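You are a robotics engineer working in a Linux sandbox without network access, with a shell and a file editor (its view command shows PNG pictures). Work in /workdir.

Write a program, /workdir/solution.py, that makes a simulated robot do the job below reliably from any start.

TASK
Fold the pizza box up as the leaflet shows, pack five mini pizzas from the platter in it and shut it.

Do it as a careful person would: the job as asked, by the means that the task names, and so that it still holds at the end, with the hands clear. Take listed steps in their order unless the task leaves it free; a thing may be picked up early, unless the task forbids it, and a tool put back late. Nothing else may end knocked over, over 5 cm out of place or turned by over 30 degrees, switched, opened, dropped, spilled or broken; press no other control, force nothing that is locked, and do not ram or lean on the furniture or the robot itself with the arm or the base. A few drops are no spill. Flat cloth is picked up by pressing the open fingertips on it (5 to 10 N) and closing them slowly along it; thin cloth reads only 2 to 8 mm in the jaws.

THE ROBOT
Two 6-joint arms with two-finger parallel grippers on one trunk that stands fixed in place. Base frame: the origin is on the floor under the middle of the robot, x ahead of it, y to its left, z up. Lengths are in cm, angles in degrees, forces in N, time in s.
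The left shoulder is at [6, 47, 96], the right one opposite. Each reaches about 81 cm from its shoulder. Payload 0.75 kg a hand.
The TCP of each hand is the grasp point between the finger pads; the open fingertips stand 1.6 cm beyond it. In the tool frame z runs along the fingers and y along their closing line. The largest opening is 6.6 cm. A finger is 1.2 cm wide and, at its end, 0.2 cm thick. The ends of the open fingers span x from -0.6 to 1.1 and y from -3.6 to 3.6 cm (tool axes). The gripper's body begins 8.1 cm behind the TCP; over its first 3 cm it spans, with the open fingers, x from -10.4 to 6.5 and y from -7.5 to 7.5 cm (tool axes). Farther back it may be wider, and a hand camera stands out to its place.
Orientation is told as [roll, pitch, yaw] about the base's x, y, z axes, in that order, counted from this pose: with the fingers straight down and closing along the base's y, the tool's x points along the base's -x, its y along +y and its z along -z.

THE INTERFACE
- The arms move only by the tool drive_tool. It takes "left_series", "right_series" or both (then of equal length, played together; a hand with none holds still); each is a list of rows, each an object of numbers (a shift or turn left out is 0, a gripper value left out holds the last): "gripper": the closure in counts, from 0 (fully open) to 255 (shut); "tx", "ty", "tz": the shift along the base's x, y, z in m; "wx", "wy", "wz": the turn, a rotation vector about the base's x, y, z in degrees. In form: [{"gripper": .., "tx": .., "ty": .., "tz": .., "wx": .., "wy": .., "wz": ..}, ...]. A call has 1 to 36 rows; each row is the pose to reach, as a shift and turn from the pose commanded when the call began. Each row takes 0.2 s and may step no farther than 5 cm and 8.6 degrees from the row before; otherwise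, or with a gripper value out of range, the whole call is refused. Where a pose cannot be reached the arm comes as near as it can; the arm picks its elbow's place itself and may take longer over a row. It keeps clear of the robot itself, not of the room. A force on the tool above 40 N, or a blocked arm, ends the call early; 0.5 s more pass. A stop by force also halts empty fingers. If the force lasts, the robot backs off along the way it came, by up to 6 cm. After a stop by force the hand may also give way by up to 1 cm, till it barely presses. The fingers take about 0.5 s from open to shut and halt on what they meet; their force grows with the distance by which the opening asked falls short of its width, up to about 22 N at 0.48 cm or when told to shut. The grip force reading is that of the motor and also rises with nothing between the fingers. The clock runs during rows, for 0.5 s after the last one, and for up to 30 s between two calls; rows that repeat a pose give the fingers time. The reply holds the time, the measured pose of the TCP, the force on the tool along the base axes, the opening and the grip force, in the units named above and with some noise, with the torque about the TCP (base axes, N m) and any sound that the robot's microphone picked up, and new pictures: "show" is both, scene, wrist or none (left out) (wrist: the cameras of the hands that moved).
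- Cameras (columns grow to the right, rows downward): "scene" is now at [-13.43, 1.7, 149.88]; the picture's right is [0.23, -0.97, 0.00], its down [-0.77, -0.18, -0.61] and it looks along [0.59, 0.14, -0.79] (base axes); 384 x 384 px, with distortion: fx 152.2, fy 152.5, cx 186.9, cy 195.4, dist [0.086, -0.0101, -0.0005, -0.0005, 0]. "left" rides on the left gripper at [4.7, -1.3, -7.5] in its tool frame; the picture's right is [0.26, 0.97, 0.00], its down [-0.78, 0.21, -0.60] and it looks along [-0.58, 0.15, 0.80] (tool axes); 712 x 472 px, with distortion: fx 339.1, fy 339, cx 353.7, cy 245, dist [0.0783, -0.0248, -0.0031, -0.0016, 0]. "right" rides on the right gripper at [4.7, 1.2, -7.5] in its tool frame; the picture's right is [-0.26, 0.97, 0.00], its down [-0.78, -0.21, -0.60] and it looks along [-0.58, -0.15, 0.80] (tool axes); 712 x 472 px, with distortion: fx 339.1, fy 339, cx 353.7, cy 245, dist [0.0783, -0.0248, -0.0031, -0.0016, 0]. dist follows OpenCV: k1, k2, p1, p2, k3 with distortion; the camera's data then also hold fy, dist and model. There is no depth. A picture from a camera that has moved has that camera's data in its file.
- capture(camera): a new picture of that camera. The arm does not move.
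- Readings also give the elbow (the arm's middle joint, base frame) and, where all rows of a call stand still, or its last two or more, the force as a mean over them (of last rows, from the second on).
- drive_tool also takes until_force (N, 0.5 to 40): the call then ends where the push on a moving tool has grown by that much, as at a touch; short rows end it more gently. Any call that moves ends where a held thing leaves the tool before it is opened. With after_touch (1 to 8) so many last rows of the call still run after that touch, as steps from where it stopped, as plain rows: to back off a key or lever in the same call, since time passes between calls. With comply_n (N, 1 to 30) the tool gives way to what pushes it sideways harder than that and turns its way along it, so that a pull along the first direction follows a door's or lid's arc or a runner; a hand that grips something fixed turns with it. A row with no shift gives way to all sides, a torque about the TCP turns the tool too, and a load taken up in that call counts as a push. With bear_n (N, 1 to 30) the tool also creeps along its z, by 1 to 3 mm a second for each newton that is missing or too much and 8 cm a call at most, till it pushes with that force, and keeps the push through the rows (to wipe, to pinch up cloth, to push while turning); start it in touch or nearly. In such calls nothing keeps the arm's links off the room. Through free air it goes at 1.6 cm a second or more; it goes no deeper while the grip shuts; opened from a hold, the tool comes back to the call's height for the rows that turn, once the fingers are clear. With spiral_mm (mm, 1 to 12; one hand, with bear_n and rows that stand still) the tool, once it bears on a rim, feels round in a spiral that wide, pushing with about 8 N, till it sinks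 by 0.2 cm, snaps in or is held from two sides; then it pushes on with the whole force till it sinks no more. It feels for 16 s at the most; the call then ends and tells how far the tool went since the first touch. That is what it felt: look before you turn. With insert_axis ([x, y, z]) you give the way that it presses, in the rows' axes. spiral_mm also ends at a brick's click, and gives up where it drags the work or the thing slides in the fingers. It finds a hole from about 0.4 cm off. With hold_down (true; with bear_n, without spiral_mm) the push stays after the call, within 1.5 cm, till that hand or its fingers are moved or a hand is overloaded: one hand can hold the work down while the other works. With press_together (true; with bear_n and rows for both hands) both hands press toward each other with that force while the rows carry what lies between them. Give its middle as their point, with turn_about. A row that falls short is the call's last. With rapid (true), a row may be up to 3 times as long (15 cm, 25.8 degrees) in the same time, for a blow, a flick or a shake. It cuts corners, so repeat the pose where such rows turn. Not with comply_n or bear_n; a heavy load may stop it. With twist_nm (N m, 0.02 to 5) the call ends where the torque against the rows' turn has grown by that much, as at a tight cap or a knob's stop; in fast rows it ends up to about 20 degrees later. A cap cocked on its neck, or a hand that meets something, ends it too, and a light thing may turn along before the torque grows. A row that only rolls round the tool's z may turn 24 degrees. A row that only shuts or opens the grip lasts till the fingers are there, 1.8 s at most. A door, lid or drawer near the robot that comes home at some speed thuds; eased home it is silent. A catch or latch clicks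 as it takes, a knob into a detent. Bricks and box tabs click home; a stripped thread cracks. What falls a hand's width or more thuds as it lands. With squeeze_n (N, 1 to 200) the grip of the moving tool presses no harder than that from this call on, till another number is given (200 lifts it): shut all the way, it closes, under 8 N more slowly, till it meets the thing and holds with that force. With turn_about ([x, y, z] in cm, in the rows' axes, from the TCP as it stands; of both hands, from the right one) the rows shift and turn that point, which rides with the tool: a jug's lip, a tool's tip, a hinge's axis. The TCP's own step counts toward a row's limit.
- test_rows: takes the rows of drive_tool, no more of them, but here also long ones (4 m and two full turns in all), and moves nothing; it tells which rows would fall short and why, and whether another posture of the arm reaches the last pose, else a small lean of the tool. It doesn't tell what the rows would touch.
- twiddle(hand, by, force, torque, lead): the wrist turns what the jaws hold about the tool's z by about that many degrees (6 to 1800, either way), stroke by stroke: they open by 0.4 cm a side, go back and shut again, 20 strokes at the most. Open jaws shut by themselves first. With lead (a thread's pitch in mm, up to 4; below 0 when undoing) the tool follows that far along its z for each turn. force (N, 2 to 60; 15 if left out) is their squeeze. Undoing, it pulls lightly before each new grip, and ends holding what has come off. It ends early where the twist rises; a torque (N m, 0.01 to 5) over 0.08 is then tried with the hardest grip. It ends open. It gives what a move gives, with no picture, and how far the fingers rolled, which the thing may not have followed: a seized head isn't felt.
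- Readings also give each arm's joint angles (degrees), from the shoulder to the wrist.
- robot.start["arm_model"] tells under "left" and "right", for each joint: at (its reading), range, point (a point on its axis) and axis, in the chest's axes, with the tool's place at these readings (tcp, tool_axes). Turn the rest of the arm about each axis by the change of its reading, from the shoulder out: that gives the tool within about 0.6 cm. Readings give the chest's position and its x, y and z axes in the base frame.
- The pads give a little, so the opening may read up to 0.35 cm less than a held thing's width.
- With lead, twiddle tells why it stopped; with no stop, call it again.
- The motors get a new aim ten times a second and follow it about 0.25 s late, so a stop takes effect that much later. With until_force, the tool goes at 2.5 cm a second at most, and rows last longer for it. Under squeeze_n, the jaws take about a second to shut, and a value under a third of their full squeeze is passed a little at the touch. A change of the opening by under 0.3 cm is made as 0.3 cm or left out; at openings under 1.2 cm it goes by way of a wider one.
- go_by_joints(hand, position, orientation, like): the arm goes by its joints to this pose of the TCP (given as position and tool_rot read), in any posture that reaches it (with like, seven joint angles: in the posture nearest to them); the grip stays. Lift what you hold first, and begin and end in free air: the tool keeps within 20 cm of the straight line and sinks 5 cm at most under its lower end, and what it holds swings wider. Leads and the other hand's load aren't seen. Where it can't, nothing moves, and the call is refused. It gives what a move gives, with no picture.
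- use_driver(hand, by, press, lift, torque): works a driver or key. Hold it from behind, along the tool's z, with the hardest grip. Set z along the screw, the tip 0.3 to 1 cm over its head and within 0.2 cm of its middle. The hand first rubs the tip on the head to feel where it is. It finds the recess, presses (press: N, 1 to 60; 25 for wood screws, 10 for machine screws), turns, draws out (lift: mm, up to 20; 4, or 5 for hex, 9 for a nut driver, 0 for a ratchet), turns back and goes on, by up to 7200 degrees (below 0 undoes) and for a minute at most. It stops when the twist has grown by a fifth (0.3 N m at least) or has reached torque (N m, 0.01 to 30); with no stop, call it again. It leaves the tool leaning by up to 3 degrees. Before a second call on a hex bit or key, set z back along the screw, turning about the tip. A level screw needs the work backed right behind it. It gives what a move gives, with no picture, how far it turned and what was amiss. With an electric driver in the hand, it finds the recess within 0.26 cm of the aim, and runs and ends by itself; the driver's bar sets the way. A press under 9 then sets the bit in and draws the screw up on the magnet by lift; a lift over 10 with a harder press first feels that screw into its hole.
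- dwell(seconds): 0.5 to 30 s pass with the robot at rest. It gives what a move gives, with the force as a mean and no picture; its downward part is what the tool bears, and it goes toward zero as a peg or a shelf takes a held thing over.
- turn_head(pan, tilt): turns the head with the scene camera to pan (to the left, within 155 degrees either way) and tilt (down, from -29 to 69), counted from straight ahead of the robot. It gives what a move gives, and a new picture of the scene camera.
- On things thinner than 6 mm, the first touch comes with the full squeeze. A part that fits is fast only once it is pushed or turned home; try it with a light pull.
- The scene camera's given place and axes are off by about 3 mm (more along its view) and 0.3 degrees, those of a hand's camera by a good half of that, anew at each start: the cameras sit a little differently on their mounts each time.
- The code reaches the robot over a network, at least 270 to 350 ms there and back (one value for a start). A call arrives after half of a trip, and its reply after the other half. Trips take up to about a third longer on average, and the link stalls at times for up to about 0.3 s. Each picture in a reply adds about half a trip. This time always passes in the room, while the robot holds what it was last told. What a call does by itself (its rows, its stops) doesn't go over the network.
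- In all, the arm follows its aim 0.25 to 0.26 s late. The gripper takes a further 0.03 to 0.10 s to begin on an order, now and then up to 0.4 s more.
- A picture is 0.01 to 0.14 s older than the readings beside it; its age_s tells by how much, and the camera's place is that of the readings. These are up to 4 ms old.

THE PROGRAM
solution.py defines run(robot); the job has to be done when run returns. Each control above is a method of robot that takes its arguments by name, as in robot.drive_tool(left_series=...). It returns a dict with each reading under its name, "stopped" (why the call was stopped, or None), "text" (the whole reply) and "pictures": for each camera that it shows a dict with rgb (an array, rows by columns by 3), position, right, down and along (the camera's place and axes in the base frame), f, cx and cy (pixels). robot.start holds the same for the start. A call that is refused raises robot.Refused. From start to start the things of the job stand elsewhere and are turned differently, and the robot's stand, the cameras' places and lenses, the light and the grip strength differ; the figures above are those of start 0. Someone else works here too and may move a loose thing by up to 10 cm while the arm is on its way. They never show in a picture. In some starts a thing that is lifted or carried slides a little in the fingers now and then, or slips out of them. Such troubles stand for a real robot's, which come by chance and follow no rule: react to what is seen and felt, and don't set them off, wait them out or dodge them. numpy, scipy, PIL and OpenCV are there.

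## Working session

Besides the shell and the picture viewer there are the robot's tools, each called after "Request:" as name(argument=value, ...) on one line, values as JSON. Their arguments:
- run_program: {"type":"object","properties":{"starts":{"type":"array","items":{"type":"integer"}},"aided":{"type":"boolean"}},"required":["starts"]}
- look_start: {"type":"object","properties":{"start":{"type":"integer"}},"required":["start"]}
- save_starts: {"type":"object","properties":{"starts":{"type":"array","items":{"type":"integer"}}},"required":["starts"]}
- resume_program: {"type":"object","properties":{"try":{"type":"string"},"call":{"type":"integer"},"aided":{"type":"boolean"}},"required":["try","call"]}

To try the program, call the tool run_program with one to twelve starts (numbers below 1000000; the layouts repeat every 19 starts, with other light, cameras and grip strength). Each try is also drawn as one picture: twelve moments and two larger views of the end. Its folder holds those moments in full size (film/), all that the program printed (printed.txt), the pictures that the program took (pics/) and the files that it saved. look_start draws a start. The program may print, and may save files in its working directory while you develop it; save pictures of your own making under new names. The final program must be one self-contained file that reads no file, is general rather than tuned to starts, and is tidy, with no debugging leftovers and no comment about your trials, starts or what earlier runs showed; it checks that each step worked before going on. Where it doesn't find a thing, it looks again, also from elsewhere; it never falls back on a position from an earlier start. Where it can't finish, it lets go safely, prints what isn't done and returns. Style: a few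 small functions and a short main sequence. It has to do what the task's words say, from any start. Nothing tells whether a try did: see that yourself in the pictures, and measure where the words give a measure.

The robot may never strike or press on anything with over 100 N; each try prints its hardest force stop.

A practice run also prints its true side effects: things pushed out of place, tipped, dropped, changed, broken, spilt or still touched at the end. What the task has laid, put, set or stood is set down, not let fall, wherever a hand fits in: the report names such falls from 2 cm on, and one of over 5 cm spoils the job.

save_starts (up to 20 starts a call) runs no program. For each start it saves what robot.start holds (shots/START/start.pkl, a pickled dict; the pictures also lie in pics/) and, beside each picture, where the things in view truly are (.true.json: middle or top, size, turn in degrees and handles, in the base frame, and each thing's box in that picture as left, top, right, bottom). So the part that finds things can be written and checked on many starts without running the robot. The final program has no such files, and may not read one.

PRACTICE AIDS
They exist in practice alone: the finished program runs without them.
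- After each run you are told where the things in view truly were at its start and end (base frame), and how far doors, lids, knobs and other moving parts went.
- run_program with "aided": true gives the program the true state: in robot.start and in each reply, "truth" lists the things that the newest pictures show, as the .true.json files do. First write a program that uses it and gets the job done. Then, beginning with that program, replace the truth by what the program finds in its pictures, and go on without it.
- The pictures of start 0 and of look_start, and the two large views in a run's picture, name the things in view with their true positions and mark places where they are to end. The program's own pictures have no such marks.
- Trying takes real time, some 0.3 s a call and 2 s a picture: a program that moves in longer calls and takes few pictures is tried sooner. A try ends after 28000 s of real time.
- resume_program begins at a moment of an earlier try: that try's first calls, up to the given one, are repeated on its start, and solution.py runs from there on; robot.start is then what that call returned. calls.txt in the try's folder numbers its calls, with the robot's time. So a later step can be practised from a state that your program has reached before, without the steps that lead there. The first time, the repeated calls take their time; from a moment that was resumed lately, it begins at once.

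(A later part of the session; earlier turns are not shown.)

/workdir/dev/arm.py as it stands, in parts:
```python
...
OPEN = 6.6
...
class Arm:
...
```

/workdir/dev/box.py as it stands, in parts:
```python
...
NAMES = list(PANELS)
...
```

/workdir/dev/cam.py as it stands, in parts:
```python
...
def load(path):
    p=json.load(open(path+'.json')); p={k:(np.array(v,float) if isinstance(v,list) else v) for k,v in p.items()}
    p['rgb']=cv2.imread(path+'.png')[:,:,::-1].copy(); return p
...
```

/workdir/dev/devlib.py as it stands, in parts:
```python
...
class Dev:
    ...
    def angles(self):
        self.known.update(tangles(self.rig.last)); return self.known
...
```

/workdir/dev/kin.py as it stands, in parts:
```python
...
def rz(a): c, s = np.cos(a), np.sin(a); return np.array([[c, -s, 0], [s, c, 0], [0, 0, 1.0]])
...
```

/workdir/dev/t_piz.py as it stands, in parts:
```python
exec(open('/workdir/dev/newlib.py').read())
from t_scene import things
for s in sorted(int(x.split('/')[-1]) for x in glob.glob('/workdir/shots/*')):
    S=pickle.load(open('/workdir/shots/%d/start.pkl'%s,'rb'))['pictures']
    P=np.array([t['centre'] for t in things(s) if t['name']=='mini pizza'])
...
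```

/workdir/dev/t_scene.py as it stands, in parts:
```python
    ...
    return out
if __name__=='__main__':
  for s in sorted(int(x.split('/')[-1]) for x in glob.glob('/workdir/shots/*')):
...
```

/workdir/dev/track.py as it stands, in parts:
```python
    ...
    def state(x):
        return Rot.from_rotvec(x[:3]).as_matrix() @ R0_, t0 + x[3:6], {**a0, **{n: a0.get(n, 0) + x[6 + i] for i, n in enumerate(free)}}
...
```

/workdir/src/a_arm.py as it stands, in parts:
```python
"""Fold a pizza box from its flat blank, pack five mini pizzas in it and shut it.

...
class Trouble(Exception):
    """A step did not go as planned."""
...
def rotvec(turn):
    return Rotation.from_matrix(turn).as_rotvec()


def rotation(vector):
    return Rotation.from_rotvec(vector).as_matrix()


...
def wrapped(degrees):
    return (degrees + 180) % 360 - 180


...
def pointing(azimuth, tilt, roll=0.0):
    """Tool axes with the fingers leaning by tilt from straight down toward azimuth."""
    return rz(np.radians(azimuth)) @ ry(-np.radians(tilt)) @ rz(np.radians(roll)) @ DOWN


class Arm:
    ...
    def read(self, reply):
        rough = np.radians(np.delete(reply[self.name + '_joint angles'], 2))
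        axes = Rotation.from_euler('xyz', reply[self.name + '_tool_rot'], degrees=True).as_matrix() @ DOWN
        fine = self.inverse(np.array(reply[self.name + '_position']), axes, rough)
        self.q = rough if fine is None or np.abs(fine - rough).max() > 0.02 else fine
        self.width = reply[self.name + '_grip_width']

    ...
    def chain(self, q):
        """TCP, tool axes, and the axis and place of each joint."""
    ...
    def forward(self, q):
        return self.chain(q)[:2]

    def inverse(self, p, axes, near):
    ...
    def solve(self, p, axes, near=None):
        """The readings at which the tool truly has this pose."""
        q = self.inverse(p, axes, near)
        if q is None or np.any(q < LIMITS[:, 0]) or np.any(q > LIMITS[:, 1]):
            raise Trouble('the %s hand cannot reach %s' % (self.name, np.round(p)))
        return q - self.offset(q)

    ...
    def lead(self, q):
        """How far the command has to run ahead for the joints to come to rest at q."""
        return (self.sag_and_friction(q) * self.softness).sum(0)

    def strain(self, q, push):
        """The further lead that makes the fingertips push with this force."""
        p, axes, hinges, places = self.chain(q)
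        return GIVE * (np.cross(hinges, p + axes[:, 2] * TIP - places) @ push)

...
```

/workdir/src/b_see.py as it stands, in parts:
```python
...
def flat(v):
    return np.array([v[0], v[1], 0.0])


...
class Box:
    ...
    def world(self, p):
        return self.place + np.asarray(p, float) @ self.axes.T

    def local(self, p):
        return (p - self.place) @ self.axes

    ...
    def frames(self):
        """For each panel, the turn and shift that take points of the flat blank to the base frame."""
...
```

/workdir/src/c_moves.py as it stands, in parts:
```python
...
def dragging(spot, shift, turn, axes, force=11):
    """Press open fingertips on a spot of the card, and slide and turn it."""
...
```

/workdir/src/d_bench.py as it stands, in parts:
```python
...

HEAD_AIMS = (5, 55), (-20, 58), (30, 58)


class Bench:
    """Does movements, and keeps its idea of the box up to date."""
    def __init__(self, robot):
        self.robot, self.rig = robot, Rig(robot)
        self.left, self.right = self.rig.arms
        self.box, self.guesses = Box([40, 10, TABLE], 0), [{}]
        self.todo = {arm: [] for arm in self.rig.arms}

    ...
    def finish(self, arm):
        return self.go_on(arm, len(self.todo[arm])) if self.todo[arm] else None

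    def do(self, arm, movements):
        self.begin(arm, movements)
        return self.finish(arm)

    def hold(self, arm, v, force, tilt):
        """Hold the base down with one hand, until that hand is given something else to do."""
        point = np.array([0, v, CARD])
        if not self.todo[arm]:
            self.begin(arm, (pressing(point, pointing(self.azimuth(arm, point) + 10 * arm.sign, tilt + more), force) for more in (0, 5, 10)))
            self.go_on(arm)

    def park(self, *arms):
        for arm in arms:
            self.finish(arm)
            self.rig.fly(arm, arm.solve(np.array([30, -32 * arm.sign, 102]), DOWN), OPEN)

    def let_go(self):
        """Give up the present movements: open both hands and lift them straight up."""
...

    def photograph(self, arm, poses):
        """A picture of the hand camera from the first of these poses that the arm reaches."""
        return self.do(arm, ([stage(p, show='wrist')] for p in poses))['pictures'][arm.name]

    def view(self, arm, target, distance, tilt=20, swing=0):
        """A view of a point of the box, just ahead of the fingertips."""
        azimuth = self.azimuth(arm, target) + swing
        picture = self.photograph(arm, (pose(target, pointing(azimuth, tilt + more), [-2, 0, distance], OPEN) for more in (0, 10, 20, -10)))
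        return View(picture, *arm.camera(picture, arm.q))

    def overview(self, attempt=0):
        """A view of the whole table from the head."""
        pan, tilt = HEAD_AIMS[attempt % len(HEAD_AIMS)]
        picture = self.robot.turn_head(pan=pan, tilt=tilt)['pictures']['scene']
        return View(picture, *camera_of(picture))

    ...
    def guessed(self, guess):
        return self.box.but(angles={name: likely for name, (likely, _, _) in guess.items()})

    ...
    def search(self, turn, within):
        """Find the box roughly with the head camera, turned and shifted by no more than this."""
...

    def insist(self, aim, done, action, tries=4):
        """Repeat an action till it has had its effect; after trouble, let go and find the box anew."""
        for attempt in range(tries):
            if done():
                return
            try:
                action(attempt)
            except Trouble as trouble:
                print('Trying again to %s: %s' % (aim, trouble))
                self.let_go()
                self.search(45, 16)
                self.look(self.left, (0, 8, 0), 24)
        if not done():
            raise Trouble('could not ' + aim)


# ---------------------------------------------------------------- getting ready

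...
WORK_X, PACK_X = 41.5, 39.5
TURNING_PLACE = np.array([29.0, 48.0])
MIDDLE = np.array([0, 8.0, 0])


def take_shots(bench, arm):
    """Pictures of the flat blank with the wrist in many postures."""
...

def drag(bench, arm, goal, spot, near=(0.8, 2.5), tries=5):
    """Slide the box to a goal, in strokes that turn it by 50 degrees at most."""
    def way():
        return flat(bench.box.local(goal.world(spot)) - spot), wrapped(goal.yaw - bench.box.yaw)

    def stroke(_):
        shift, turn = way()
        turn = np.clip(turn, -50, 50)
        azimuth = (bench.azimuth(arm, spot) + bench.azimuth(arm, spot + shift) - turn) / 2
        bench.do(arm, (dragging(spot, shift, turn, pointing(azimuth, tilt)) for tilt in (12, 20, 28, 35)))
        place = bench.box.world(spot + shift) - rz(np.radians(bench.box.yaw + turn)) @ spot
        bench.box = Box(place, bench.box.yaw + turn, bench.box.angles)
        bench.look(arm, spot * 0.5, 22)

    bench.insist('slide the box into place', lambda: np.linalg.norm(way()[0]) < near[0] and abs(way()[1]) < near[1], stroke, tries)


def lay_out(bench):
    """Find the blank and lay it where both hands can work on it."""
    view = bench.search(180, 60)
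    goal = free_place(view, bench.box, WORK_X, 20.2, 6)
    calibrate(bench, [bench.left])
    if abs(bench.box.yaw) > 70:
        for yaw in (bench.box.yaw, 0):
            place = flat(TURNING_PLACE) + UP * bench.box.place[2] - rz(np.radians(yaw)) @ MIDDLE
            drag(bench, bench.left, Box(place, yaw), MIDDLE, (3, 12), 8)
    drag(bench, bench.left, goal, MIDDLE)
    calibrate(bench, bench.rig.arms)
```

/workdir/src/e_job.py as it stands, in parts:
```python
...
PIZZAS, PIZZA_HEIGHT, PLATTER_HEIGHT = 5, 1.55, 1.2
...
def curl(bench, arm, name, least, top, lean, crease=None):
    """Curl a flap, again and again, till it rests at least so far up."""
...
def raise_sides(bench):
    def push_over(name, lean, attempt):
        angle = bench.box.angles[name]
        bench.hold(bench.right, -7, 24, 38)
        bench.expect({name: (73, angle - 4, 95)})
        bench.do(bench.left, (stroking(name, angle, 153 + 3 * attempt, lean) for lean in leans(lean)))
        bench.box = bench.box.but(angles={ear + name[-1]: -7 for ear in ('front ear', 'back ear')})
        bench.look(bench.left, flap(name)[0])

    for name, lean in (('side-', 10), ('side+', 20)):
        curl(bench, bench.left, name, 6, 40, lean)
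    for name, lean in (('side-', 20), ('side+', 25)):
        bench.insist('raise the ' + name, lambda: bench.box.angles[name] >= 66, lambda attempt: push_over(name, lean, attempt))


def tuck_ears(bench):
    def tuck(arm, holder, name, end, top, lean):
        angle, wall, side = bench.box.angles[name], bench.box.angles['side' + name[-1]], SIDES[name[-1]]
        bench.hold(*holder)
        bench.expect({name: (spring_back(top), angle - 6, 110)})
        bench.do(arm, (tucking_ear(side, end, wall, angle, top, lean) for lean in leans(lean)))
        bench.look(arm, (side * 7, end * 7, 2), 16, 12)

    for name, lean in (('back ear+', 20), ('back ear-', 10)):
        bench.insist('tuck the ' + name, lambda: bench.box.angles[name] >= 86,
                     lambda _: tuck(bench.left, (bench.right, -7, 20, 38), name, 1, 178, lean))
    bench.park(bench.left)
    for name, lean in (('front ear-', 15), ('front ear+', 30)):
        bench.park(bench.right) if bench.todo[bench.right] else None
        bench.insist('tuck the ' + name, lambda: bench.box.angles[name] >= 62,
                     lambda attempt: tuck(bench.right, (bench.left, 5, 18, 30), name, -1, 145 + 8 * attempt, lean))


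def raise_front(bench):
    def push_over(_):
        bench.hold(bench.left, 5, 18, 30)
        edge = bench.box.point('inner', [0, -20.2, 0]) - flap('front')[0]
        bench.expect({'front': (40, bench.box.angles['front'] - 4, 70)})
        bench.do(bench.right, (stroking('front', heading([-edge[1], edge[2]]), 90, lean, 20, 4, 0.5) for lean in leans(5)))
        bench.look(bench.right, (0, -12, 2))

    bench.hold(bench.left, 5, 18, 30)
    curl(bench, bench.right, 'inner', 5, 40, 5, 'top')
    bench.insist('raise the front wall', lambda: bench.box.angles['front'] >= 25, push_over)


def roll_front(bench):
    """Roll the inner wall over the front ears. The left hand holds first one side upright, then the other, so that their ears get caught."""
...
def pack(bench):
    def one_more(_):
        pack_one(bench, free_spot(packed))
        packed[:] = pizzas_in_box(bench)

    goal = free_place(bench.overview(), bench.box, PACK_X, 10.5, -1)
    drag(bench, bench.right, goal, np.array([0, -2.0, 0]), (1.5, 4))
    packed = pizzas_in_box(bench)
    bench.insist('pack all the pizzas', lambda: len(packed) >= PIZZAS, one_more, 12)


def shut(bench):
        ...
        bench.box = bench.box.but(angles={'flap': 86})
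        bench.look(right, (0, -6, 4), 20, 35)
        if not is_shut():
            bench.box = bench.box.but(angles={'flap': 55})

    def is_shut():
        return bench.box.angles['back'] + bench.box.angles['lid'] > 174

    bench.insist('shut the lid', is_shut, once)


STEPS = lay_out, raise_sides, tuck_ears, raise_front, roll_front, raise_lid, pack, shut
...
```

```bash
cd /workdir; cat > dev/mock.py <<'EOF'
"""Kinematic mock: runs the job with perfect looks; reports hand-hand clearance and hand-box clearance in flights."""
import sys, pickle, glob, traceback
sys.path.insert(0,'/workdir/dev')
for _f in sorted(glob.glob('/workdir/src/[a-e]_*.py')): exec(compile(open(_f).read(),_f,'exec'))
np.set_printoptions(precision=1,suppress=True,linewidth=200)
def hand_balls(s, gap):
    B = [(0.3, k * (gap / 2 + y), z, r) for k in (-1, 1) for y, z, r in ((0.15, 1.1, 0.5), (0.4, 0, 0.8), (0.7, -1.6, 1.15), (0.9, -3.6, 1.7), (0.7, -6.0, 2.3))]
    B += [(0, y, -9.5, 2.4) for y in (-5.8, -3, 0, 3, 5.8)] + [(0, 0, z, 3.3) for z in (-12.5, -16, -20)]
    B += [(-8.0, 0, -11.3, 3.0), (-4.5, 0, -12.3, 1.6), (5.2, 1.2 * s, -8.3, 1.5), (3, 1.0 * s, -9.5, 1.3)]
    return np.array(B)
def arm_balls(arm, q, gap):
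    p, R, _, pt = arm.chain(q); B = hand_balls(arm.sign, gap)
    fore = pt[3] + (pt[2] - pt[3]) * np.linspace(0.1, 1, 8)[:, None]
    return np.vstack([np.c_[p + B[:, :3] @ R.T, B[:, 3]], np.c_[fore, np.full(8, 3.0)]])
def apart(A, B):
    return (np.linalg.norm(A[:, None, :3] - B[None, :, :3], axis=2) - A[:, None, 3] - B[None, :, 3]).min()
def box_clear(box, B):
    best=(99,None)
    for i,(turn,shift) in enumerate(zip(*box.frames())):
        l=(B[:,:3]-shift)@turn
        out=np.maximum((l[:,:2]@OUTWARD[i].T-(OUTLINES[i]*OUTWARD[i]).sum(1)).max(1),0)
        d=np.hypot(out,l[:,2])-B[:,3]-0.15
        if d.min()<best[0]: best=(d.min(),NAMES[i]+'/%d'%d.argmin())
    return best
class Refused(Exception): pass
class Fake:
    Refused=Refused
    def __init__(s,start):
        s.start=start; s.arms={n:Arm(n,start) for n in ('left','right')}
        s.q={n:a.q.copy() for n,a in s.arms.items()}; s.cmd={n:a.command for n,a in s.arms.items()}; s.gap={n:6.6 for n in s.arms}
        s.clock=0; s.calls=0; s.trace=[]; s.pics=0
    def reply(s,show=None):
        r={'stopped':None,'text':'heard: click, click','pictures':{c:None for c in ('left','right','scene')}}
        s.calls+=1; s.clock+=0.9; s.pics+=bool(show)
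        for n,a in s.arms.items():
            p,R=a.forward(s.q[n]); r[n+'_position']=p; r[n+'_tool_rot']=Rotation.from_matrix(R@DOWN).as_euler('xyz',degrees=True)
            r[n+'_joint angles']=np.insert(np.degrees(s.q[n]),2,0); r[n+'_grip_width']=max(s.gap[n],5)
        return r
    def drive_tool(s,show=None,**kw):
        for n,a in s.arms.items():
            rows=kw.get(n+'_series')
            if not rows: continue
            assert len(rows)<=36
            p0,R0=s.cmd[n]; pp,Rp=p0,R0
            for r in rows:
                p=p0+100*np.array([r['tx'],r['ty'],r['tz']]); R=rotation(np.radians([r['wx'],r['wy'],r['wz']]))@R0
                assert np.linalg.norm(p-pp)<=5 and np.degrees(np.linalg.norm(rotvec(R@Rp.T)))<=8.6
                pp,Rp=p,R; s.gap[n]=OPEN*(1-r['gripper']/255)
                q=a.inverse(p,R,s.q[n])
                if q is None: print('   !! command out of reach',n,p); continue
                real=s.bench.rig.arms[n=='right']
                s.q[n]=q-real.lead(q)-real.strain(q,real.push)*0
                s.trace.append((n,dict(s.q),dict(s.gap)))
            s.cmd[n]=(p,R)
        s.clock+=0.2*max(len(kw.get(n+'_series') or []) for n in s.arms)
        return s.reply(show)
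    def go_by_joints(s,hand,position,orientation,like):
        R=Rotation.from_euler('xyz',orientation,degrees=True).as_matrix()@DOWN; s.cmd[hand]=(np.array(position),R)
        q=s.arms[hand].inverse(np.array(position),R,np.radians(np.delete(like,2))); d=np.abs(q-s.q[hand]).max()
        if d>0.2: print('   go_by_joints big',hand,np.degrees(q-s.q[hand]))
        s.q[hand]=q-s.bench.rig.arms[hand=='right'].lead(q)
        return s.reply()
    def turn_head(s,**kw): return s.reply(True)
def main(n,verbose=True,jitter=(0,0,0)):
    global View, calibrate, free_place, find_box, pizzas_in_box, next_pizza, close_sight
    start=pickle.load(open('/workdir/shots/%d/start.pkl'%n,'rb'))
    import json
    things=json.load(open('/workdir/shots/%d/pics/000_scene.true.json'%n))['things']
    tb=[t for t in things if t['name']=='pizza box'][0]; pizzas=[np.array(t['centre']) for t in things if t['name']=='mini pizza']
    for c in ('left','right'):
        for t in json.load(open('/workdir/shots/%d/pics/000_%s.true.json'%(n,c)))['things']:
            if t['name']=='mini pizza' and all(np.linalg.norm(p-t['centre'])>1 for p in pizzas): pizzas.append(np.array(t['centre']))
    robot=Fake(start); bench=Bench(robot); robot.bench=bench; packed=[]
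    def report(what,flight):
        tr,robot.trace=robot.trace,[]
        if not tr: return
        hh=min(apart(arm_balls(bench.left,q['left'],g['left']),arm_balls(bench.right,q['right'],g['right'])) for _,q,g in tr)
        name=tr[0][0]; arm=bench.rig.arms[name=='right']
        balls=[arm_balls(arm,q[name],g[name]) for _,q,g in tr]
        bc=min((box_clear(bench.box,B if flight else B[10:]) for B in balls),key=lambda x:x[0])
        low=min((B[(0 if flight else 10):,2]-B[(0 if flight else 10):,3]).min() for B in balls)-74
        deck=min(np.min(np.hypot(np.maximum(B[:,0]-17,0),np.maximum(B[:,2]-83.3,0))-B[:,3]) for B in balls)
        flag=('HANDS ' if hh<1.5 else '')+('BOX ' if bc[0]<(1 if flight else 0.3) else '')+('LOW ' if low<(3 if flight else 1) else '')+('DECK ' if deck<1.5 else '')
        q=np.degrees([t[1][name] for t in tr])
        if verbose or flag: print('  %-5s %-28s rows %3d hands %5.1f box %5.1f %-14s low %4.1f deck %4.1f q5 %4.0f..%4.0f q3>%3.0f %s'%(name,what,len(tr),hh,bc[0],bc[1],low,deck,q[:,4].min(),q[:,4].max(),q[:,2].min(),flag))
    def caller():
        return '/'.join([f.name for f in traceback.extract_stack() if f.filename.endswith(('d_bench.py','e_job.py')) and f.name not in ('<lambda>','insist','do','begin','go_on','finish','photograph','view')][-2:])
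    fly0,play0=bench.rig.fly,bench.rig.play; state={'fly':False}
    def fly(arm,q,gap):
        state['fly']=True; fly0(arm,q,gap); state['fly']=False; report('fly '+caller(),True)
    def play(arm,plan,**o):
        r=play0(arm,plan,**o)
        if not state['fly']: report(caller(),False)
        return r
    bench.rig.fly,bench.rig.play=fly,play
    begin0=bench.begin
    def begin(arm,movements):
        k=[0]
        def counted():
            for m in movements:
                k[0]+=1; yield m
        r=begin0(arm,counted())
        if k[0]>1 and verbose: print('        (choice %d)'%k[0])
        return r
    bench.begin=begin
    class View:
        def __init__(s,*a): pass
    Arm.camera=lambda s,p,q:(None,None)
    bench.overview=lambda attempt=0: robot.turn_head()
    def look(arm,target,distance=18,tilt=20):
        # the world changes first
        bench.box=bench.guessed(bench.guesses[0]); bench.guesses=[{}]
        a=bench.box.angles
        for e in ('back ear+','back ear-'): pass
        bench.view(arm,np.array(target,float),distance,tilt)
    bench.look=look
    find_box=lambda view,box,yaws,within: Box([*tb['centre'][:2],74],tb['yaw']) if within>50 else bench.box
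    def calibrate(bench,arms):
        for arm in arms: take_shots(bench,arm)
    free_place=lambda view,box,x,front,y: Box([x+jitter[0],y+1+jitter[1],74],jitter[2],box.angles)
    def pizzas_in_box(bench):
        bench.look(bench.right,(0,0,0),20,10); return list(packed)
    def next_pizza(bench):
        return bench.box.local(pizzas[len(packed)%len(pizzas)])
    def close_sight(bench,source,movements):
        bench.begin(bench.right,movements); bench.todo[bench.right]=[]; return source,True
    global pack_one
    if not hasattr(main,'pack0'): main.pack0=pack_one
    def pack_one(bench,target): main.pack0(bench,target); packed.append(target)
    for step in STEPS:
        if verbose: print(step.__name__, 'calls',robot.calls,'clock',round(robot.clock),'pics',robot.pics)
        try: step(bench)
        except Trouble as t: print('TROUBLE',n,step.__name__,t); return
    bench.park(*bench.rig.arms)
    print(n,'done calls',robot.calls,'clock',round(robot.clock),'pics',robot.pics,{k:round(v) for k,v in bench.box.angles.items()} if verbose else '')
if __name__=='__main__':
    if len(sys.argv)==2: main(int(sys.argv[1]))
    else:
        for n in sys.argv[1:]: print('start',n); main(int(n),False)
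EOF
timeout 300 python3 dev/mock.py 12 2>&1 | head -150
```

```text
lay_out calls 0 clock 0 pics 0
  left  fly search/park              rows  15 hands  24.9 box  20.5 front ear-/0   low 20.8 deck 16.9 q5   81..  90 q3> 53 
  right fly search/park              rows   4 hands  47.6 box  31.8 inner/5        low 26.4 deck 21.2 q5   81..  90 q3>103 
  left  fly lay_out/take_shots       rows   7 hands  40.2 box  17.1 back/0         low 17.4 deck 21.7 q5   51..  77 q3>105 
  left  lay_out/take_shots           rows   1 hands  40.2 box  23.9 lid/10         low 24.2 deck 22.0 q5   51..  51 q3>105 
  left  fly lay_out/take_shots       rows  10 hands  36.5 box  11.6 back/5         low 11.9 deck 22.7 q5   51..  58 q3> 81 
  left  lay_out/take_shots           rows   1 hands  37.5 box  19.8 back/4         low 20.1 deck 25.4 q5   58..  58 q3> 81 
  left  fly lay_out/take_shots       rows  21 hands  30.1 box  11.2 base/0         low 11.5 deck 12.6 q5   35..  57 q3> 83 
  left  lay_out/take_shots           rows   1 hands  30.6 box  18.6 back/10        low 18.9 deck 12.6 q5   35..  35 q3>111 
  left  fly lay_out/take_shots       rows  12 hands  29.9 box   6.6 base/5         low  6.9 deck 13.3 q5   13..  34 q3>103 
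  left  lay_out/take_shots           rows   1 hands  34.6 box  11.3 base/10        low 11.6 deck 17.2 q5   13..  13 q3>103 
  left  fly lay_out/take_shots       rows  18 hands  33.5 box   8.4 base/5         low  8.7 deck 17.9 q5   15..  57 q3> 91 
  left  lay_out/take_shots           rows   1 hands  39.1 box  18.3 back/4         low 18.6 deck 20.1 q5   57..  57 q3> 91 
  left  fly lay_out/take_shots       rows  23 hands  35.5 box  10.3 back/5         low 10.6 deck 16.3 q5   31..  56 q3> 92 
  left  lay_out/take_shots           rows   1 hands  35.5 box  19.5 lid/10         low 19.8 deck 16.3 q5   31..  31 q3>116 
  left  fly take_shots/park          rows  12 hands  36.6 box  15.3 base/0         low 15.6 deck 17.2 q5   35..  81 q3>113 
  left  fly drag/stroke              rows  11 hands  36.8 box   8.1 base/0         low  8.4 deck 17.9 q5   44..  78 q3> 98 
  left  drag/stroke                  rows  12 hands  36.5 box   6.6 back/10        low  6.9 deck 15.5 q5   32..  44 q3> 97 
  left  drag/stroke                  rows   9 hands  41.2 box   6.6 back/10        low  6.9 deck 16.6 q5   33..  34 q3> 98 
  left  drag/stroke                  rows   8 hands  37.7 box   5.2 back/10        low  5.5 deck 16.2 q5   33..  45 q3> 96 
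  left  fly drag/stroke              rows   5 hands  36.0 box  11.2 base/0         low 11.5 deck 17.6 q5   44..  45 q3>100 
  left  drag/stroke                  rows   1 hands  36.8 box  24.2 back ear-/10   low 24.5 deck 17.6 q5   44..  44 q3>113 
  left  fly lay_out/take_shots       rows   3 hands  38.2 box  17.1 back/0         low 17.4 deck 19.8 q5   47..  51 q3>103 
  left  lay_out/take_shots           rows   1 hands  40.6 box  23.9 lid/10         low 24.2 deck 22.8 q5   51..  51 q3>103 
  left  fly lay_out/take_shots       rows  10 hands  37.3 box  11.6 back/5         low 11.9 deck 23.5 q5   52..  59 q3> 79 
  left  lay_out/take_shots           rows   1 hands  38.5 box  19.8 back/4         low 20.1 deck 26.5 q5   59..  59 q3> 79 
  left  fly lay_out/take_shots       rows  21 hands  30.5 box  11.2 base/0         low 11.5 deck 13.7 q5   36..  58 q3> 81 
  left  lay_out/take_shots           rows   1 hands  30.8 box  18.6 back/10        low 18.9 deck 13.7 q5   36..  36 q3>110 
  left  fly lay_out/take_shots       rows  12 hands  30.3 box   6.6 base/5         low  6.9 deck 14.3 q5   14..  34 q3>102 
  left  lay_out/take_shots           rows   1 hands  35.1 box  11.3 base/10        low 11.6 deck 18.5 q5   14..  14 q3>102 
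  left  fly lay_out/take_shots       rows  18 hands  34.1 box   8.5 base/5         low  8.8 deck 19.1 q5   16..  58 q3> 89 
  left  lay_out/take_shots           rows   1 hands  39.8 box  18.3 back/4         low 18.6 deck 21.1 q5   58..  58 q3> 89 
  left  fly lay_out/take_shots       rows  23 hands  36.0 box  10.3 back/5         low 10.6 deck 17.3 q5   32..  57 q3> 90 
  left  lay_out/take_shots           rows   1 hands  36.0 box  19.5 lid/10         low 19.8 deck 17.3 q5   32..  32 q3>114 
  left  fly take_shots/park          rows  12 hands  37.2 box  15.1 base/0         low 15.4 deck 17.9 q5   36..  81 q3>113 
  right fly lay_out/take_shots       rows  11 hands  28.1 box  17.1 front/5        low 17.4 deck 22.3 q5   61..  79 q3> 77 
  right lay_out/take_shots           rows   1 hands  28.1 box  23.9 inner/10       low 24.2 deck 22.7 q5   61..  61 q3> 77 
  right fly lay_out/take_shots       rows  11 hands  24.3 box  11.6 front/0        low 11.9 deck 22.2 q5   62..  81 q3> 32 
  right lay_out/take_shots           rows   1 hands  26.9 box  19.8 front/0        low 20.1 deck 22.2 q5   81..  81 q3> 32 
  right fly lay_out/take_shots       rows  21 hands  17.4 box  11.2 base/5         low 11.5 deck 14.0 q5   49..  79 q3> 34 
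  right lay_out/take_shots           rows   1 hands  18.5 box  18.6 front/10       low 18.9 deck 14.0 q5   49..  49 q3> 78 
  right fly lay_out/take_shots       rows  12 hands  17.5 box   6.6 base/0         low  6.9 deck 14.7 q5   30..  47 q3> 68 
  right lay_out/take_shots           rows   1 hands  23.5 box  11.3 base/10        low 11.6 deck 19.2 q5   30..  30 q3> 68 
  right fly lay_out/take_shots       rows  18 hands  22.0 box   9.3 base/0         low  9.6 deck 20.0 q5   32..  75 q3> 51 
  right lay_out/take_shots           rows   1 hands  27.6 box  18.3 front/0        low 18.6 deck 21.6 q5   75..  75 q3> 51 
  right fly lay_out/take_shots       rows  23 hands  22.8 box  10.4 front/0        low 10.7 deck 17.3 q5   41..  73 q3> 53 
  right lay_out/take_shots           rows   1 hands  22.8 box  19.5 inner/10       low 19.8 deck 17.3 q5   41..  41 q3> 87 
  right fly take_shots/park          rows  13 hands  24.6 box  15.7 front/5        low 16.0 deck 18.7 q5   44..  81 q3> 89 
raise_sides calls 50 clock 124 pics 20
  left  fly curl/once                rows  16 hands  30.2 box   6.8 side-/0        low  7.1 deck  7.2 q5   41..  79 q3>109 
  left  curl/once                    rows  12 hands  29.7 box   5.9 back ear-/10   low  6.2 deck  3.6 q5   29..  40 q3>108 
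  left  curl/once                    rows   3 hands  34.4 box   6.0 back ear-/10   low  6.3 deck  4.8 q5   30..  30 q3>111 
  left  curl/once                    rows   9 hands  34.4 box   4.3 base/4         low  4.6 deck  4.8 q5   30..  66 q3> 89 
  left  curl/once                    rows  14 hands  31.3 box   3.1 base/4         low  3.4 deck  9.6 q5   67..  74 q3> 88 
  left  fly curl/once                rows  10 hands  30.8 box   7.7 base/5         low  8.0 deck  9.0 q5   35..  70 q3> 92 
  left  curl/once                    rows   1 hands  37.1 box  20.5 side-/10       low 20.9 deck  9.0 q5   35..  35 q3>129 
  left  fly curl/once                rows  11 hands  32.3 box   6.9 side+/5        low  7.1 deck 11.2 q5   38..  65 q3> 61 
  left  curl/once                    rows  12 hands  40.4 box   3.5 back ear+/10   low  3.8 deck 24.6 q5   57..  65 q3> 60 
  left  curl/once                    rows   3 hands  43.0 box   3.3 back/10        low  3.6 deck 24.4 q5   57..  57 q3> 64 
  left  curl/once                    rows   9 hands  40.0 box   3.0 back/0         low  3.3 deck 20.5 q5   11..  57 q3> 64 
  left  curl/once                    rows  14 hands  37.3 box   2.1 back/0         low  2.4 deck 20.5 q5   10..  18 q3> 94 
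  left  fly curl/once                rows  11 hands  36.8 box   7.8 base/0         low  8.1 deck 23.0 q5   20..  43 q3> 95 
  left  curl/once                    rows   1 hands  39.9 box  20.6 lid/10         low 20.9 deck 23.0 q5   43..  43 q3>101 
  right fly push_over/hold           rows  16 hands  11.9 box   6.7 base/0         low  7.0 deck 15.4 q5   17..  77 q3> 91 
  right push_over/hold               rows  11 hands  11.7 box   1.3 inner/10       low  1.6 deck 13.2 q5   10..  17 q3> 90 
  left  fly raise_sides/push_over    rows  10 hands  11.3 box   6.1 side-/0        low  7.2 deck  6.9 q5   28..  41 q3>102 
  left  raise_sides/push_over        rows  11 hands   8.6 box   5.1 back ear-/10   low  6.2 deck  3.4 q5   17..  28 q3>117 
  left  raise_sides/push_over        rows  19 hands   5.3 box   7.3 back ear-/10   low  7.9 deck  6.2 q5   18..  29 q3>105 
  left  raise_sides/push_over        rows  10 hands   5.7 box   8.2 back/10        low  8.5 deck  7.8 q5   25..  33 q3>106 
  left  fly raise_sides/push_over    rows   7 hands  11.5 box   5.7 side-/0        low 10.4 deck  9.0 q5   33..  35 q3>114 
  left  raise_sides/push_over        rows   1 hands  20.4 box  18.0 side-/4        low 20.9 deck  9.0 q5   35..  35 q3>129 
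  left  fly raise_sides/push_over    rows  11 hands   9.7 box   6.1 side+/5        low  7.2 deck 11.2 q5   38..  65 q3> 61 
  left  raise_sides/push_over        rows  11 hands  11.2 box   5.3 back ear+/10   low  5.7 deck 25.4 q5   57..  65 q3> 60 
  left  raise_sides/push_over        rows  19 hands   7.6 box   6.8 back/10        low  7.1 deck 19.7 q5   47..  59 q3> 65 
  left  raise_sides/push_over        rows  10 hands   8.6 box   7.5 lid/10         low  7.8 deck 20.8 q5   48..  61 q3> 72 
  left  fly raise_sides/push_over    rows  11 hands  12.8 box   5.2 side+/5        low 10.0 deck 23.0 q5   43..  60 q3> 75 
  left  raise_sides/push_over        rows   1 hands  14.0 box  17.5 side-/10       low 20.9 deck 23.0 q5   43..  43 q3>101 
tuck_ears calls 78 clock 204 pics 24
  left  fly tuck_ears/tuck           rows  10 hands  16.4 box   2.6 back ear+/0    low  7.0 deck 24.4 q5   44..  59 q3> 72 
  left  tuck_ears/tuck               rows   6 hands  17.5 box   5.4 side+/1        low  8.1 deck 28.1 q5   54..  60 q3> 71 
  left  tuck_ears/tuck               rows  22 hands  10.7 box   4.4 side+/10       low  9.0 deck 25.7 q5   50..  54 q3> 68 
  left  tuck_ears/tuck               rows   9 hands  10.5 box   4.8 side+/10       low  9.1 deck 25.4 q5   50..  56 q3> 72 
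  left  fly tuck_ears/tuck           rows   9 hands  12.8 box   5.3 back ear+/0    low 10.5 deck 24.5 q5   56..  57 q3> 81 
  left  tuck_ears/tuck               rows   1 hands  12.8 box  19.2 back ear+/3    low 22.8 deck 24.5 q5   56..  56 q3> 90 
  left  fly tuck_ears/tuck           rows  10 hands  13.9 box   2.6 back ear-/5    low  7.0 deck  8.1 q5   37..  54 q3> 94 
  left  tuck_ears/tuck               rows   6 hands  14.1 box   5.8 side-/3        low  9.4 deck  4.5 q5   27..  37 q3>125 
  left  tuck_ears/tuck               rows  22 hands   7.1 box   5.4 side-/10       low  9.8 deck  5.8 q5   29..  37 q3>109 
  left  tuck_ears/tuck               rows   9 hands   7.4 box   5.8 side-/10       low 10.7 deck  7.7 q5   35..  43 q3>110 
  left  fly tuck_ears/tuck           rows   8 hands  13.6 box   5.5 back ear-/5    low 10.5 deck 11.3 q5   44..  49 q3>115 
  left  tuck_ears/tuck               rows   1 hands  17.6 box  18.5 side-/10       low 22.8 deck 12.8 q5   49..  49 q3>116 
  left  fly tuck_ears/park           rows   9 hands  18.8 box  12.4 back ear-/5    low 17.4 deck 14.3 q5   52..  81 q3>113 
  right tuck_ears/park               rows   8 hands  26.9 box   0.0 front ear-/4   low  0.6 deck 13.0 q5   10..  19 q3> 91 BOX LOW 
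  right fly tuck_ears/park           rows  16 hands  27.4 box   9.3 front ear-/6   low 10.5 deck 17.4 q5   23..  81 q3> 92 
  left  fly tuck/hold                rows  13 hands  36.6 box   5.3 back ear-/2    low  7.0 deck 16.1 q5   18..  76 q3>108 
  left  tuck/hold                    rows  11 hands  36.4 box   0.6 back ear-/10   low  4.0 deck 13.9 q5    9..  18 q3>108 
  right fly tuck_ears/tuck           rows  17 hands  13.9 box   2.6 front ear-/0   low  7.0 deck  7.9 q5   40..  79 q3>103 
  right tuck_ears/tuck               rows   6 hands  12.0 box   5.6 side-/1        low  8.8 deck  4.4 q5   33..  40 q3>102 
  right tuck_ears/tuck               rows  19 hands   6.4 box   5.4 side-/10       low  9.1 deck  5.5 q5   34..  44 q3> 83 
  right tuck_ears/tuck               rows   8 hands   7.1 box   5.4 side-/10       low 10.2 deck  8.0 q5   39..  46 q3> 86 
  right fly tuck_ears/tuck           rows   6 hands  13.4 box   6.2 front ear-/0   low 11.7 deck 11.3 q5   48..  58 q3> 87 
  right tuck_ears/tuck               rows   1 hands  14.6 box  17.8 front ear-/1   low 22.8 deck 13.1 q5   58..  58 q3> 87 
  right fly tuck_ears/tuck           rows  10 hands  11.1 box   2.6 front ear+/5   low  6.9 deck 17.5 q5   58..  60 q3> 51 
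  right tuck_ears/tuck               rows   6 hands  15.5 box   6.3 front ear+/10  low  6.6 deck 23.3 q5   56..  61 q3> 50 
  right tuck_ears/tuck               rows  19 hands   8.8 box   4.7 front ear+/10  low  8.1 deck 21.5 q5   51..  57 q3> 44 
  right tuck_ears/tuck               rows   8 hands   9.5 box   5.6 front ear+/10  low  7.9 deck 23.1 q5   51..  56 q3> 52 
  right fly tuck_ears/tuck           rows   9 hands   9.6 box   6.6 front ear+/5   low 12.3 deck 25.0 q5   57..  70 q3> 57 
  right tuck_ears/tuck               rows   1 hands   9.6 box  18.0 front ear-/10  low 22.8 deck 25.0 q5   70..  70 q3> 57 
raise_front calls 107 clock 286 pics 28
  right fly curl/once                rows   9 hands  10.3 box   5.2 front ear+/5   low  7.0 deck 19.1 q5   58..  69 q3> 59 
  right curl/once                    rows  12 hands  11.0 box   2.9 front ear-/4   low  6.0 deck 17.0 q5   49..  57 q3> 80 
  right curl/once                    rows   3 hands  11.4 box   2.3 front ear-/4   low  6.2 deck 16.2 q5   49..  49 q3> 82 
  right curl/once                    rows   9 hands   5.3 box  -0.0 front ear-/10  low  4.0 deck 16.1 q5   49..  92 q3> 42 BOX 
  right curl/once                    rows  14 hands   5.1 box  -0.9 front ear-/10  low  2.2 deck 15.6 q5   92..  99 q3> 42 BOX 
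  right fly curl/once                rows  12 hands   6.5 box   5.2 front ear+/6   low  7.9 deck 16.5 q5   40..  94 q3> 48 
  right curl/once                    rows   1 hands  21.4 box  16.0 side-/10       low 20.9 deck 16.5 q5   40..  40 q3>110 
  right fly raise_front/push_over    rows   9 hands  15.0 box   5.8 inner/0        low  7.0 deck 17.4 q5   40..  41 q3> 94 
  right raise_front/push_over        rows  11 hands  13.4 box   7.1 front ear-/10  low  6.7 deck 17.2 q5   32..  41 q3> 94 
  right raise_front/push_over        rows  23 hands   4.1 box   8.3 front ear-/10  low  9.3 deck 17.6 q5   33..  52 q3> 69 
  right raise_front/push_over        rows   8 hands   6.4 box  10.9 front ear-/10  low 14.5 deck 19.3 q5   45..  52 q3> 74 
  right fly raise_front/push_over    rows   9 hands  10.7 box   6.7 inner/0        low 14.0 deck 17.7 q5   45..  51 q3> 82 
  right raise_front/push_over        rows   1 hands  18.4 box  16.4 inner/10       low 22.8 deck 17.7 q5   45..  45 q3>101 
roll_front calls 120 clock 322 pics 30
  left  roll/clamp                   rows   8 hands  15.2 box   0.5 back ear-/1    low  3.1 deck 13.6 q5    9..  20 q3>108 
  left  fly roll/clamp               rows   7 hands  14.0 box   3.7 side+/5        low  7.8 deck 18.7 q5   25..  53 q3> 70 
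  left  roll/clamp                   rows  14 hands  16.9 box   2.1 back ear+/10   low  6.0 deck 25.2 q5   45..  53 q3> 69 
  right fly roll_front/roll          rows  10 hands  18.3 box   1.8 inner/5        low  6.7 deck 18.7 q5   35..  44 q3>102 
  right roll_front/roll              rows  17 hands  11.6 box   6.8 inner/10       low  8.4 deck 17.9 q5   30..  38 q3> 89 
  right roll_front/roll              rows  11 hands   8.4 box   2.2 inner/0        low  9.3 deck 17.9 q5   36..  38 q3> 81 
  left  roll/clamp                   rows   9 hands   8.1 box   1.6 back ear+/1    low  4.9 deck 25.4 q5   44..  53 q3> 70 
  left  fly roll/clamp               rows   8 hands   7.3 box   3.7 side-/0        low  7.8 deck  9.8 q5   35..  51 q3> 76 
  left  roll/clamp                   rows  14 hands   7.5 box   1.6 side-/10       low  6.4 deck  6.7 q5   27..  35 q3>112 
  right roll_front/roll              rows   6 hands   7.5 box   1.0 inner/0        low  8.2 deck 18.0 q5   36..  47 q3> 71 
  right roll_front/roll              rows  31 hands   3.5 box   0.2 inner/0        low  6.9 deck 16.4 q5   48..  79 q3> 42 BOX 
  right roll_front/roll              rows  16 hands   4.2 box   1.6 inner/0        low  7.4 deck 16.2 q5   58..  59 q3> 63 
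  right roll_front/roll              rows  12 hands   4.0 box   1.7 inner/0        low  7.3 deck 16.4 q5   58..  66 q3> 60 
  left  roll/park                    rows   9 hands   4.1 box   1.7 side-/10       low  6.6 deck  6.6 q5   27..  36 q3>113 
  left  fly roll/park                rows  19 hands   5.9 box   5.7 back ear-/5    low  9.5 deck  9.9 q5   38..  81 q3>113 
  right fly roll_front/roll          rows  10 hands  22.8 box   5.5 front/0        low 10.0 deck 18.6 q5   66..  66 q3> 61 
  right roll_front/roll              rows   1 hands  23.0 box  19.7 side-/10       low 24.8 deck 19.7 q5   66..  66 q3> 71 
  right fly roll_front/park          rows  13 hands  25.2 box  14.4 top/5          low 19.5 deck 21.0 q5   68..  81 q3> 74 
raise_lid calls 138 clock 381 pics 31
  left  fly curl/once                rows  16 hands  46.9 box   6.8 wing+/5        low  7.1 deck 21.7 q5   72..  81 q3> 77 
  left  curl/once                    rows  12 hands  51.3 box   2.3 side+/8        low  5.4 deck 26.3 q5   64..  72 q3> 76 
  left  curl/once                    rows   3 hands  54.1 box   2.0 side+/8        low  5.2 deck 25.7 q5   64..  64 q3> 80 
  left  curl/once                    rows  12 hands  52.2 box   1.9 side+/8        low  3.6 deck 19.2 q5   31..  64 q3> 80 
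  left  curl/once                    rows  14 hands  49.4 box   2.7 lid/0          low  3.0 deck 19.0 q5   31..  36 q3>111 
  left  fly curl/once                rows  13 hands  49.5 box   7.1 lid/0          low  7.4 deck 21.0 q5   36..  36 q3>112 
  left  curl/once                    rows   1 hands  54.1 box  18.4 side-/10       low 20.9 deck 21.0 q5   36..  36 q3>122 
  left  fly curl/once                rows  14 hands  51.1 box   6.1 wing+/5        low  7.1 deck 22.0 q5   39..  72 q3> 77 
  left  curl/once                    rows  12 hands  51.3 box   2.3 side+/8        low  5.4 deck 26.3 q5   64..  73 q3> 76 
```

```bash
cd /workdir; python3 - <<'EOF'
import re
p='src/d_bench.py'; s=open(p).read()
s=s.replace('''HEAD_AIMS = (5, 55), (-20, 58), (30, 58)
''','''HEAD_AIMS = (5, 55), (-20, 58), (30, 58)
MIDDLE = np.array([0, 8.0, 0])
''')
s=s.replace('''        self.box, self.guesses = Box([40, 10, TABLE], 0), [{}]
''','''        self.box, self.home, self.guesses = Box([40, 10, TABLE], 0), None, [{}]
''')
old=s[s.index('    def insist('):s.index('# ---------------------------------------------------------------- getting ready')]
new='''    def way_home(self, spot):
        """The shift of a spot of the box, and the turn, that would bring the box to its place."""
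        return flat(self.box.local(self.home.world(spot)) - spot), wrapped(self.home.yaw - self.box.yaw)

    def at_home(self, distance, angle):
        shift, turn = self.way_home(MIDDLE / 2)
        return np.linalg.norm(shift) < distance and abs(turn) < angle

    def drag(self):
        """Slide the box toward its place, turning it by 50 degrees at most."""
        arm = self.left if self.home.place[1] > 3 and self.box.angles['back'] < 8 else self.right
        spot = MIDDLE if self.box.angles['side-'] < 20 else np.array([0, 1.0 if arm is self.left else -2.0, 0])
        shift, turn = self.way_home(spot)
        turn = np.clip(turn, -50, 50)
        azimuth = (self.azimuth(arm, spot) + self.azimuth(arm, spot + shift) - turn) / 2
        self.park(*[other for other in self.rig.arms if other is not arm])
        self.do(arm, (dragging(spot, shift, turn, pointing(azimuth, tilt)) for tilt in (12, 20, 28, 35)))
        place = self.box.world(spot + shift) - rz(np.radians(self.box.yaw + turn)) @ spot
        self.box = Box(place, self.box.yaw + turn, self.box.angles)
        self.look(arm, spot / 2, 22)
        return arm

    def move_box(self, home, distance, angle):
        """Give the box a new place and slide it there."""
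        self.home = home
        self.insist('slide the box into place', lambda: self.at_home(distance, angle), lambda _: self.drag(), 8, False)

    def insist(self, aim, done, action, tries=4, at_home=True):
        """Repeat an action till it has had its effect. A box that has strayed is slid back first; after trouble it is sought anew."""
        for attempt in range(tries):
            if done():
                return
            try:
                for _ in range(3):
                    if at_home and not self.at_home(3, 9):
                        self.park(self.drag())
                action(attempt)
            except Trouble as trouble:
                print('Trying again to %s: %s' % (aim, trouble))
                self.let_go()
                self.search(45, 16)
                self.look(self.left, MIDDLE / 2, 24)
                self.park(self.left)
        if not done():
            raise Trouble('could not ' + aim)


'''
s=s.replace(old,new)
s=s.replace('''TURNING_PLACE = np.array([29.0, 48.0])
MIDDLE = np.array([0, 8.0, 0])
''','''TURNING_PLACE = np.array([29.0, 48.0])
''')
old=s[s.index('def drag(bench'):s.index('def lay_out')]
s=s.replace(old,'')
s=s.replace('''            drag(bench, bench.left, Box(place, yaw), MIDDLE, (3, 12), 8)
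    drag(bench, bench.left, goal, MIDDLE)
''','''            bench.move_box(Box(place, yaw), 3, 12)
    bench.move_box(goal, 1, 3)
''')
s=s.replace('''        for arm in arms:
            self.finish(arm)
            self.rig.fly(arm, arm.solve(np.array([30, -32 * arm.sign, 102]), DOWN), OPEN)
''','''        for arm in arms:
            self.finish(arm)
            q = arm.solve(np.array([30, -32 * arm.sign, 102]), DOWN)
            if np.abs(q - arm.goal).max() > 0.1 or arm.adrift:
                self.rig.fly(arm, q, OPEN)
''')
open(p,'w').write(s)

p='src/e_job.py'; s=open(p).read()
s=s.replace('''    for name, lean in (('side-', 10), ('side+', 20)):
        curl(bench, bench.left, name, 6, 40, lean)
''','''    curl(bench, bench.right, 'inner', 5, 40, 5, 'top')
    bench.park(bench.right)
    for name, lean in (('side-', 10), ('side+', 20)):
        curl(bench, bench.left, name, 6, 40, lean)
''')
s=s.replace('''    bench.park(bench.left)
    for name, lean in (('front ear-', 15), ('front ear+', 30)):
        bench.park(bench.right) if bench.todo[bench.right] else None
''','''    bench.park(bench.left, bench.right)
    for name, lean in (('front ear-', 15), ('front ear+', 30)):
''')
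s=s.replace('''    bench.hold(bench.left, 5, 18, 30)
    curl(bench, bench.right, 'inner', 5, 40, 5, 'top')
''','')
s=s.replace('''    goal = free_place(bench.overview(), bench.box, PACK_X, 10.5, -1)
    drag(bench, bench.right, goal, np.array([0, -2.0, 0]), (1.5, 4))
''','''    bench.move_box(free_place(bench.overview(), bench.box, PACK_X, 10.5, -1), 1.5, 4)
''')
s=s.replace('''    bench.insist('pack all the pizzas', lambda: len(packed) >= PIZZAS, one_more, 12)''','''    bench.insist('pack all the pizzas', lambda: len(packed) >= PIZZAS, one_more, 12, False)''')
s=s.replace('''    bench.insist('shut the lid', is_shut, once)''','''    bench.insist('shut the lid', is_shut, once, 4, False)''')
open(p,'w').write(s)

p='dev/mock.py'; s=open(p).read()
s=s.replace("                s.trace.append((n,dict(s.q),dict(s.gap)))\n","")
s=s.replace("        r=play0(arm,plan,**o)\n","        for q,g,_ in plan: robot.trace.append((arm.name,{a.name:(q if a is arm else a.goal) for a in bench.rig.arms},{a.name:(g if a is arm else a.gap) for a in bench.rig.arms}))\n        r=play0(arm,plan,**o)\n")
s=s.replace("if k[0]>1 and verbose: print('        (choice %d)'%k[0])","if k[0]>1: print('        (choice %d) %s'%(k[0],caller()))")
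open(p,'w').write(s)
EOF
timeout 300 python3 dev/mock.py 12 12 2>&1 | head -40
```

```text
start 12
        (choice 2) one_more/pack_one
        (choice 2) one_more/pack_one
  right fly shut/once                rows  13 hands   8.3 box  -0.9 flap/1         low 11.8 deck 17.3 q5   32..  36 q3> 99 BOX 
  right shut/once                    rows   9 hands   4.9 box   0.0 flap/4         low 10.0 deck 14.0 q5   23..  32 q3> 99 BOX 
  right shut/once                    rows   6 hands   4.9 box   0.0 flap/4         low 10.0 deck 14.0 q5   23..  34 q3> 98 BOX 
12 done calls 308 clock 850 pics 53 
start 12
        (choice 2) one_more/pack_one
        (choice 2) one_more/pack_one
  right fly shut/once                rows  13 hands   8.3 box  -0.9 flap/1         low 11.8 deck 17.3 q5   32..  36 q3> 99 BOX 
  right shut/once                    rows   9 hands   4.9 box   0.0 flap/4         low 10.0 deck 14.0 q5   23..  32 q3> 99 BOX 
  right shut/once                    rows   6 hands   4.9 box   0.0 flap/4         low 10.0 deck 14.0 q5   23..  34 q3> 98 BOX 
12 done calls 308 clock 850 pics 53 
```

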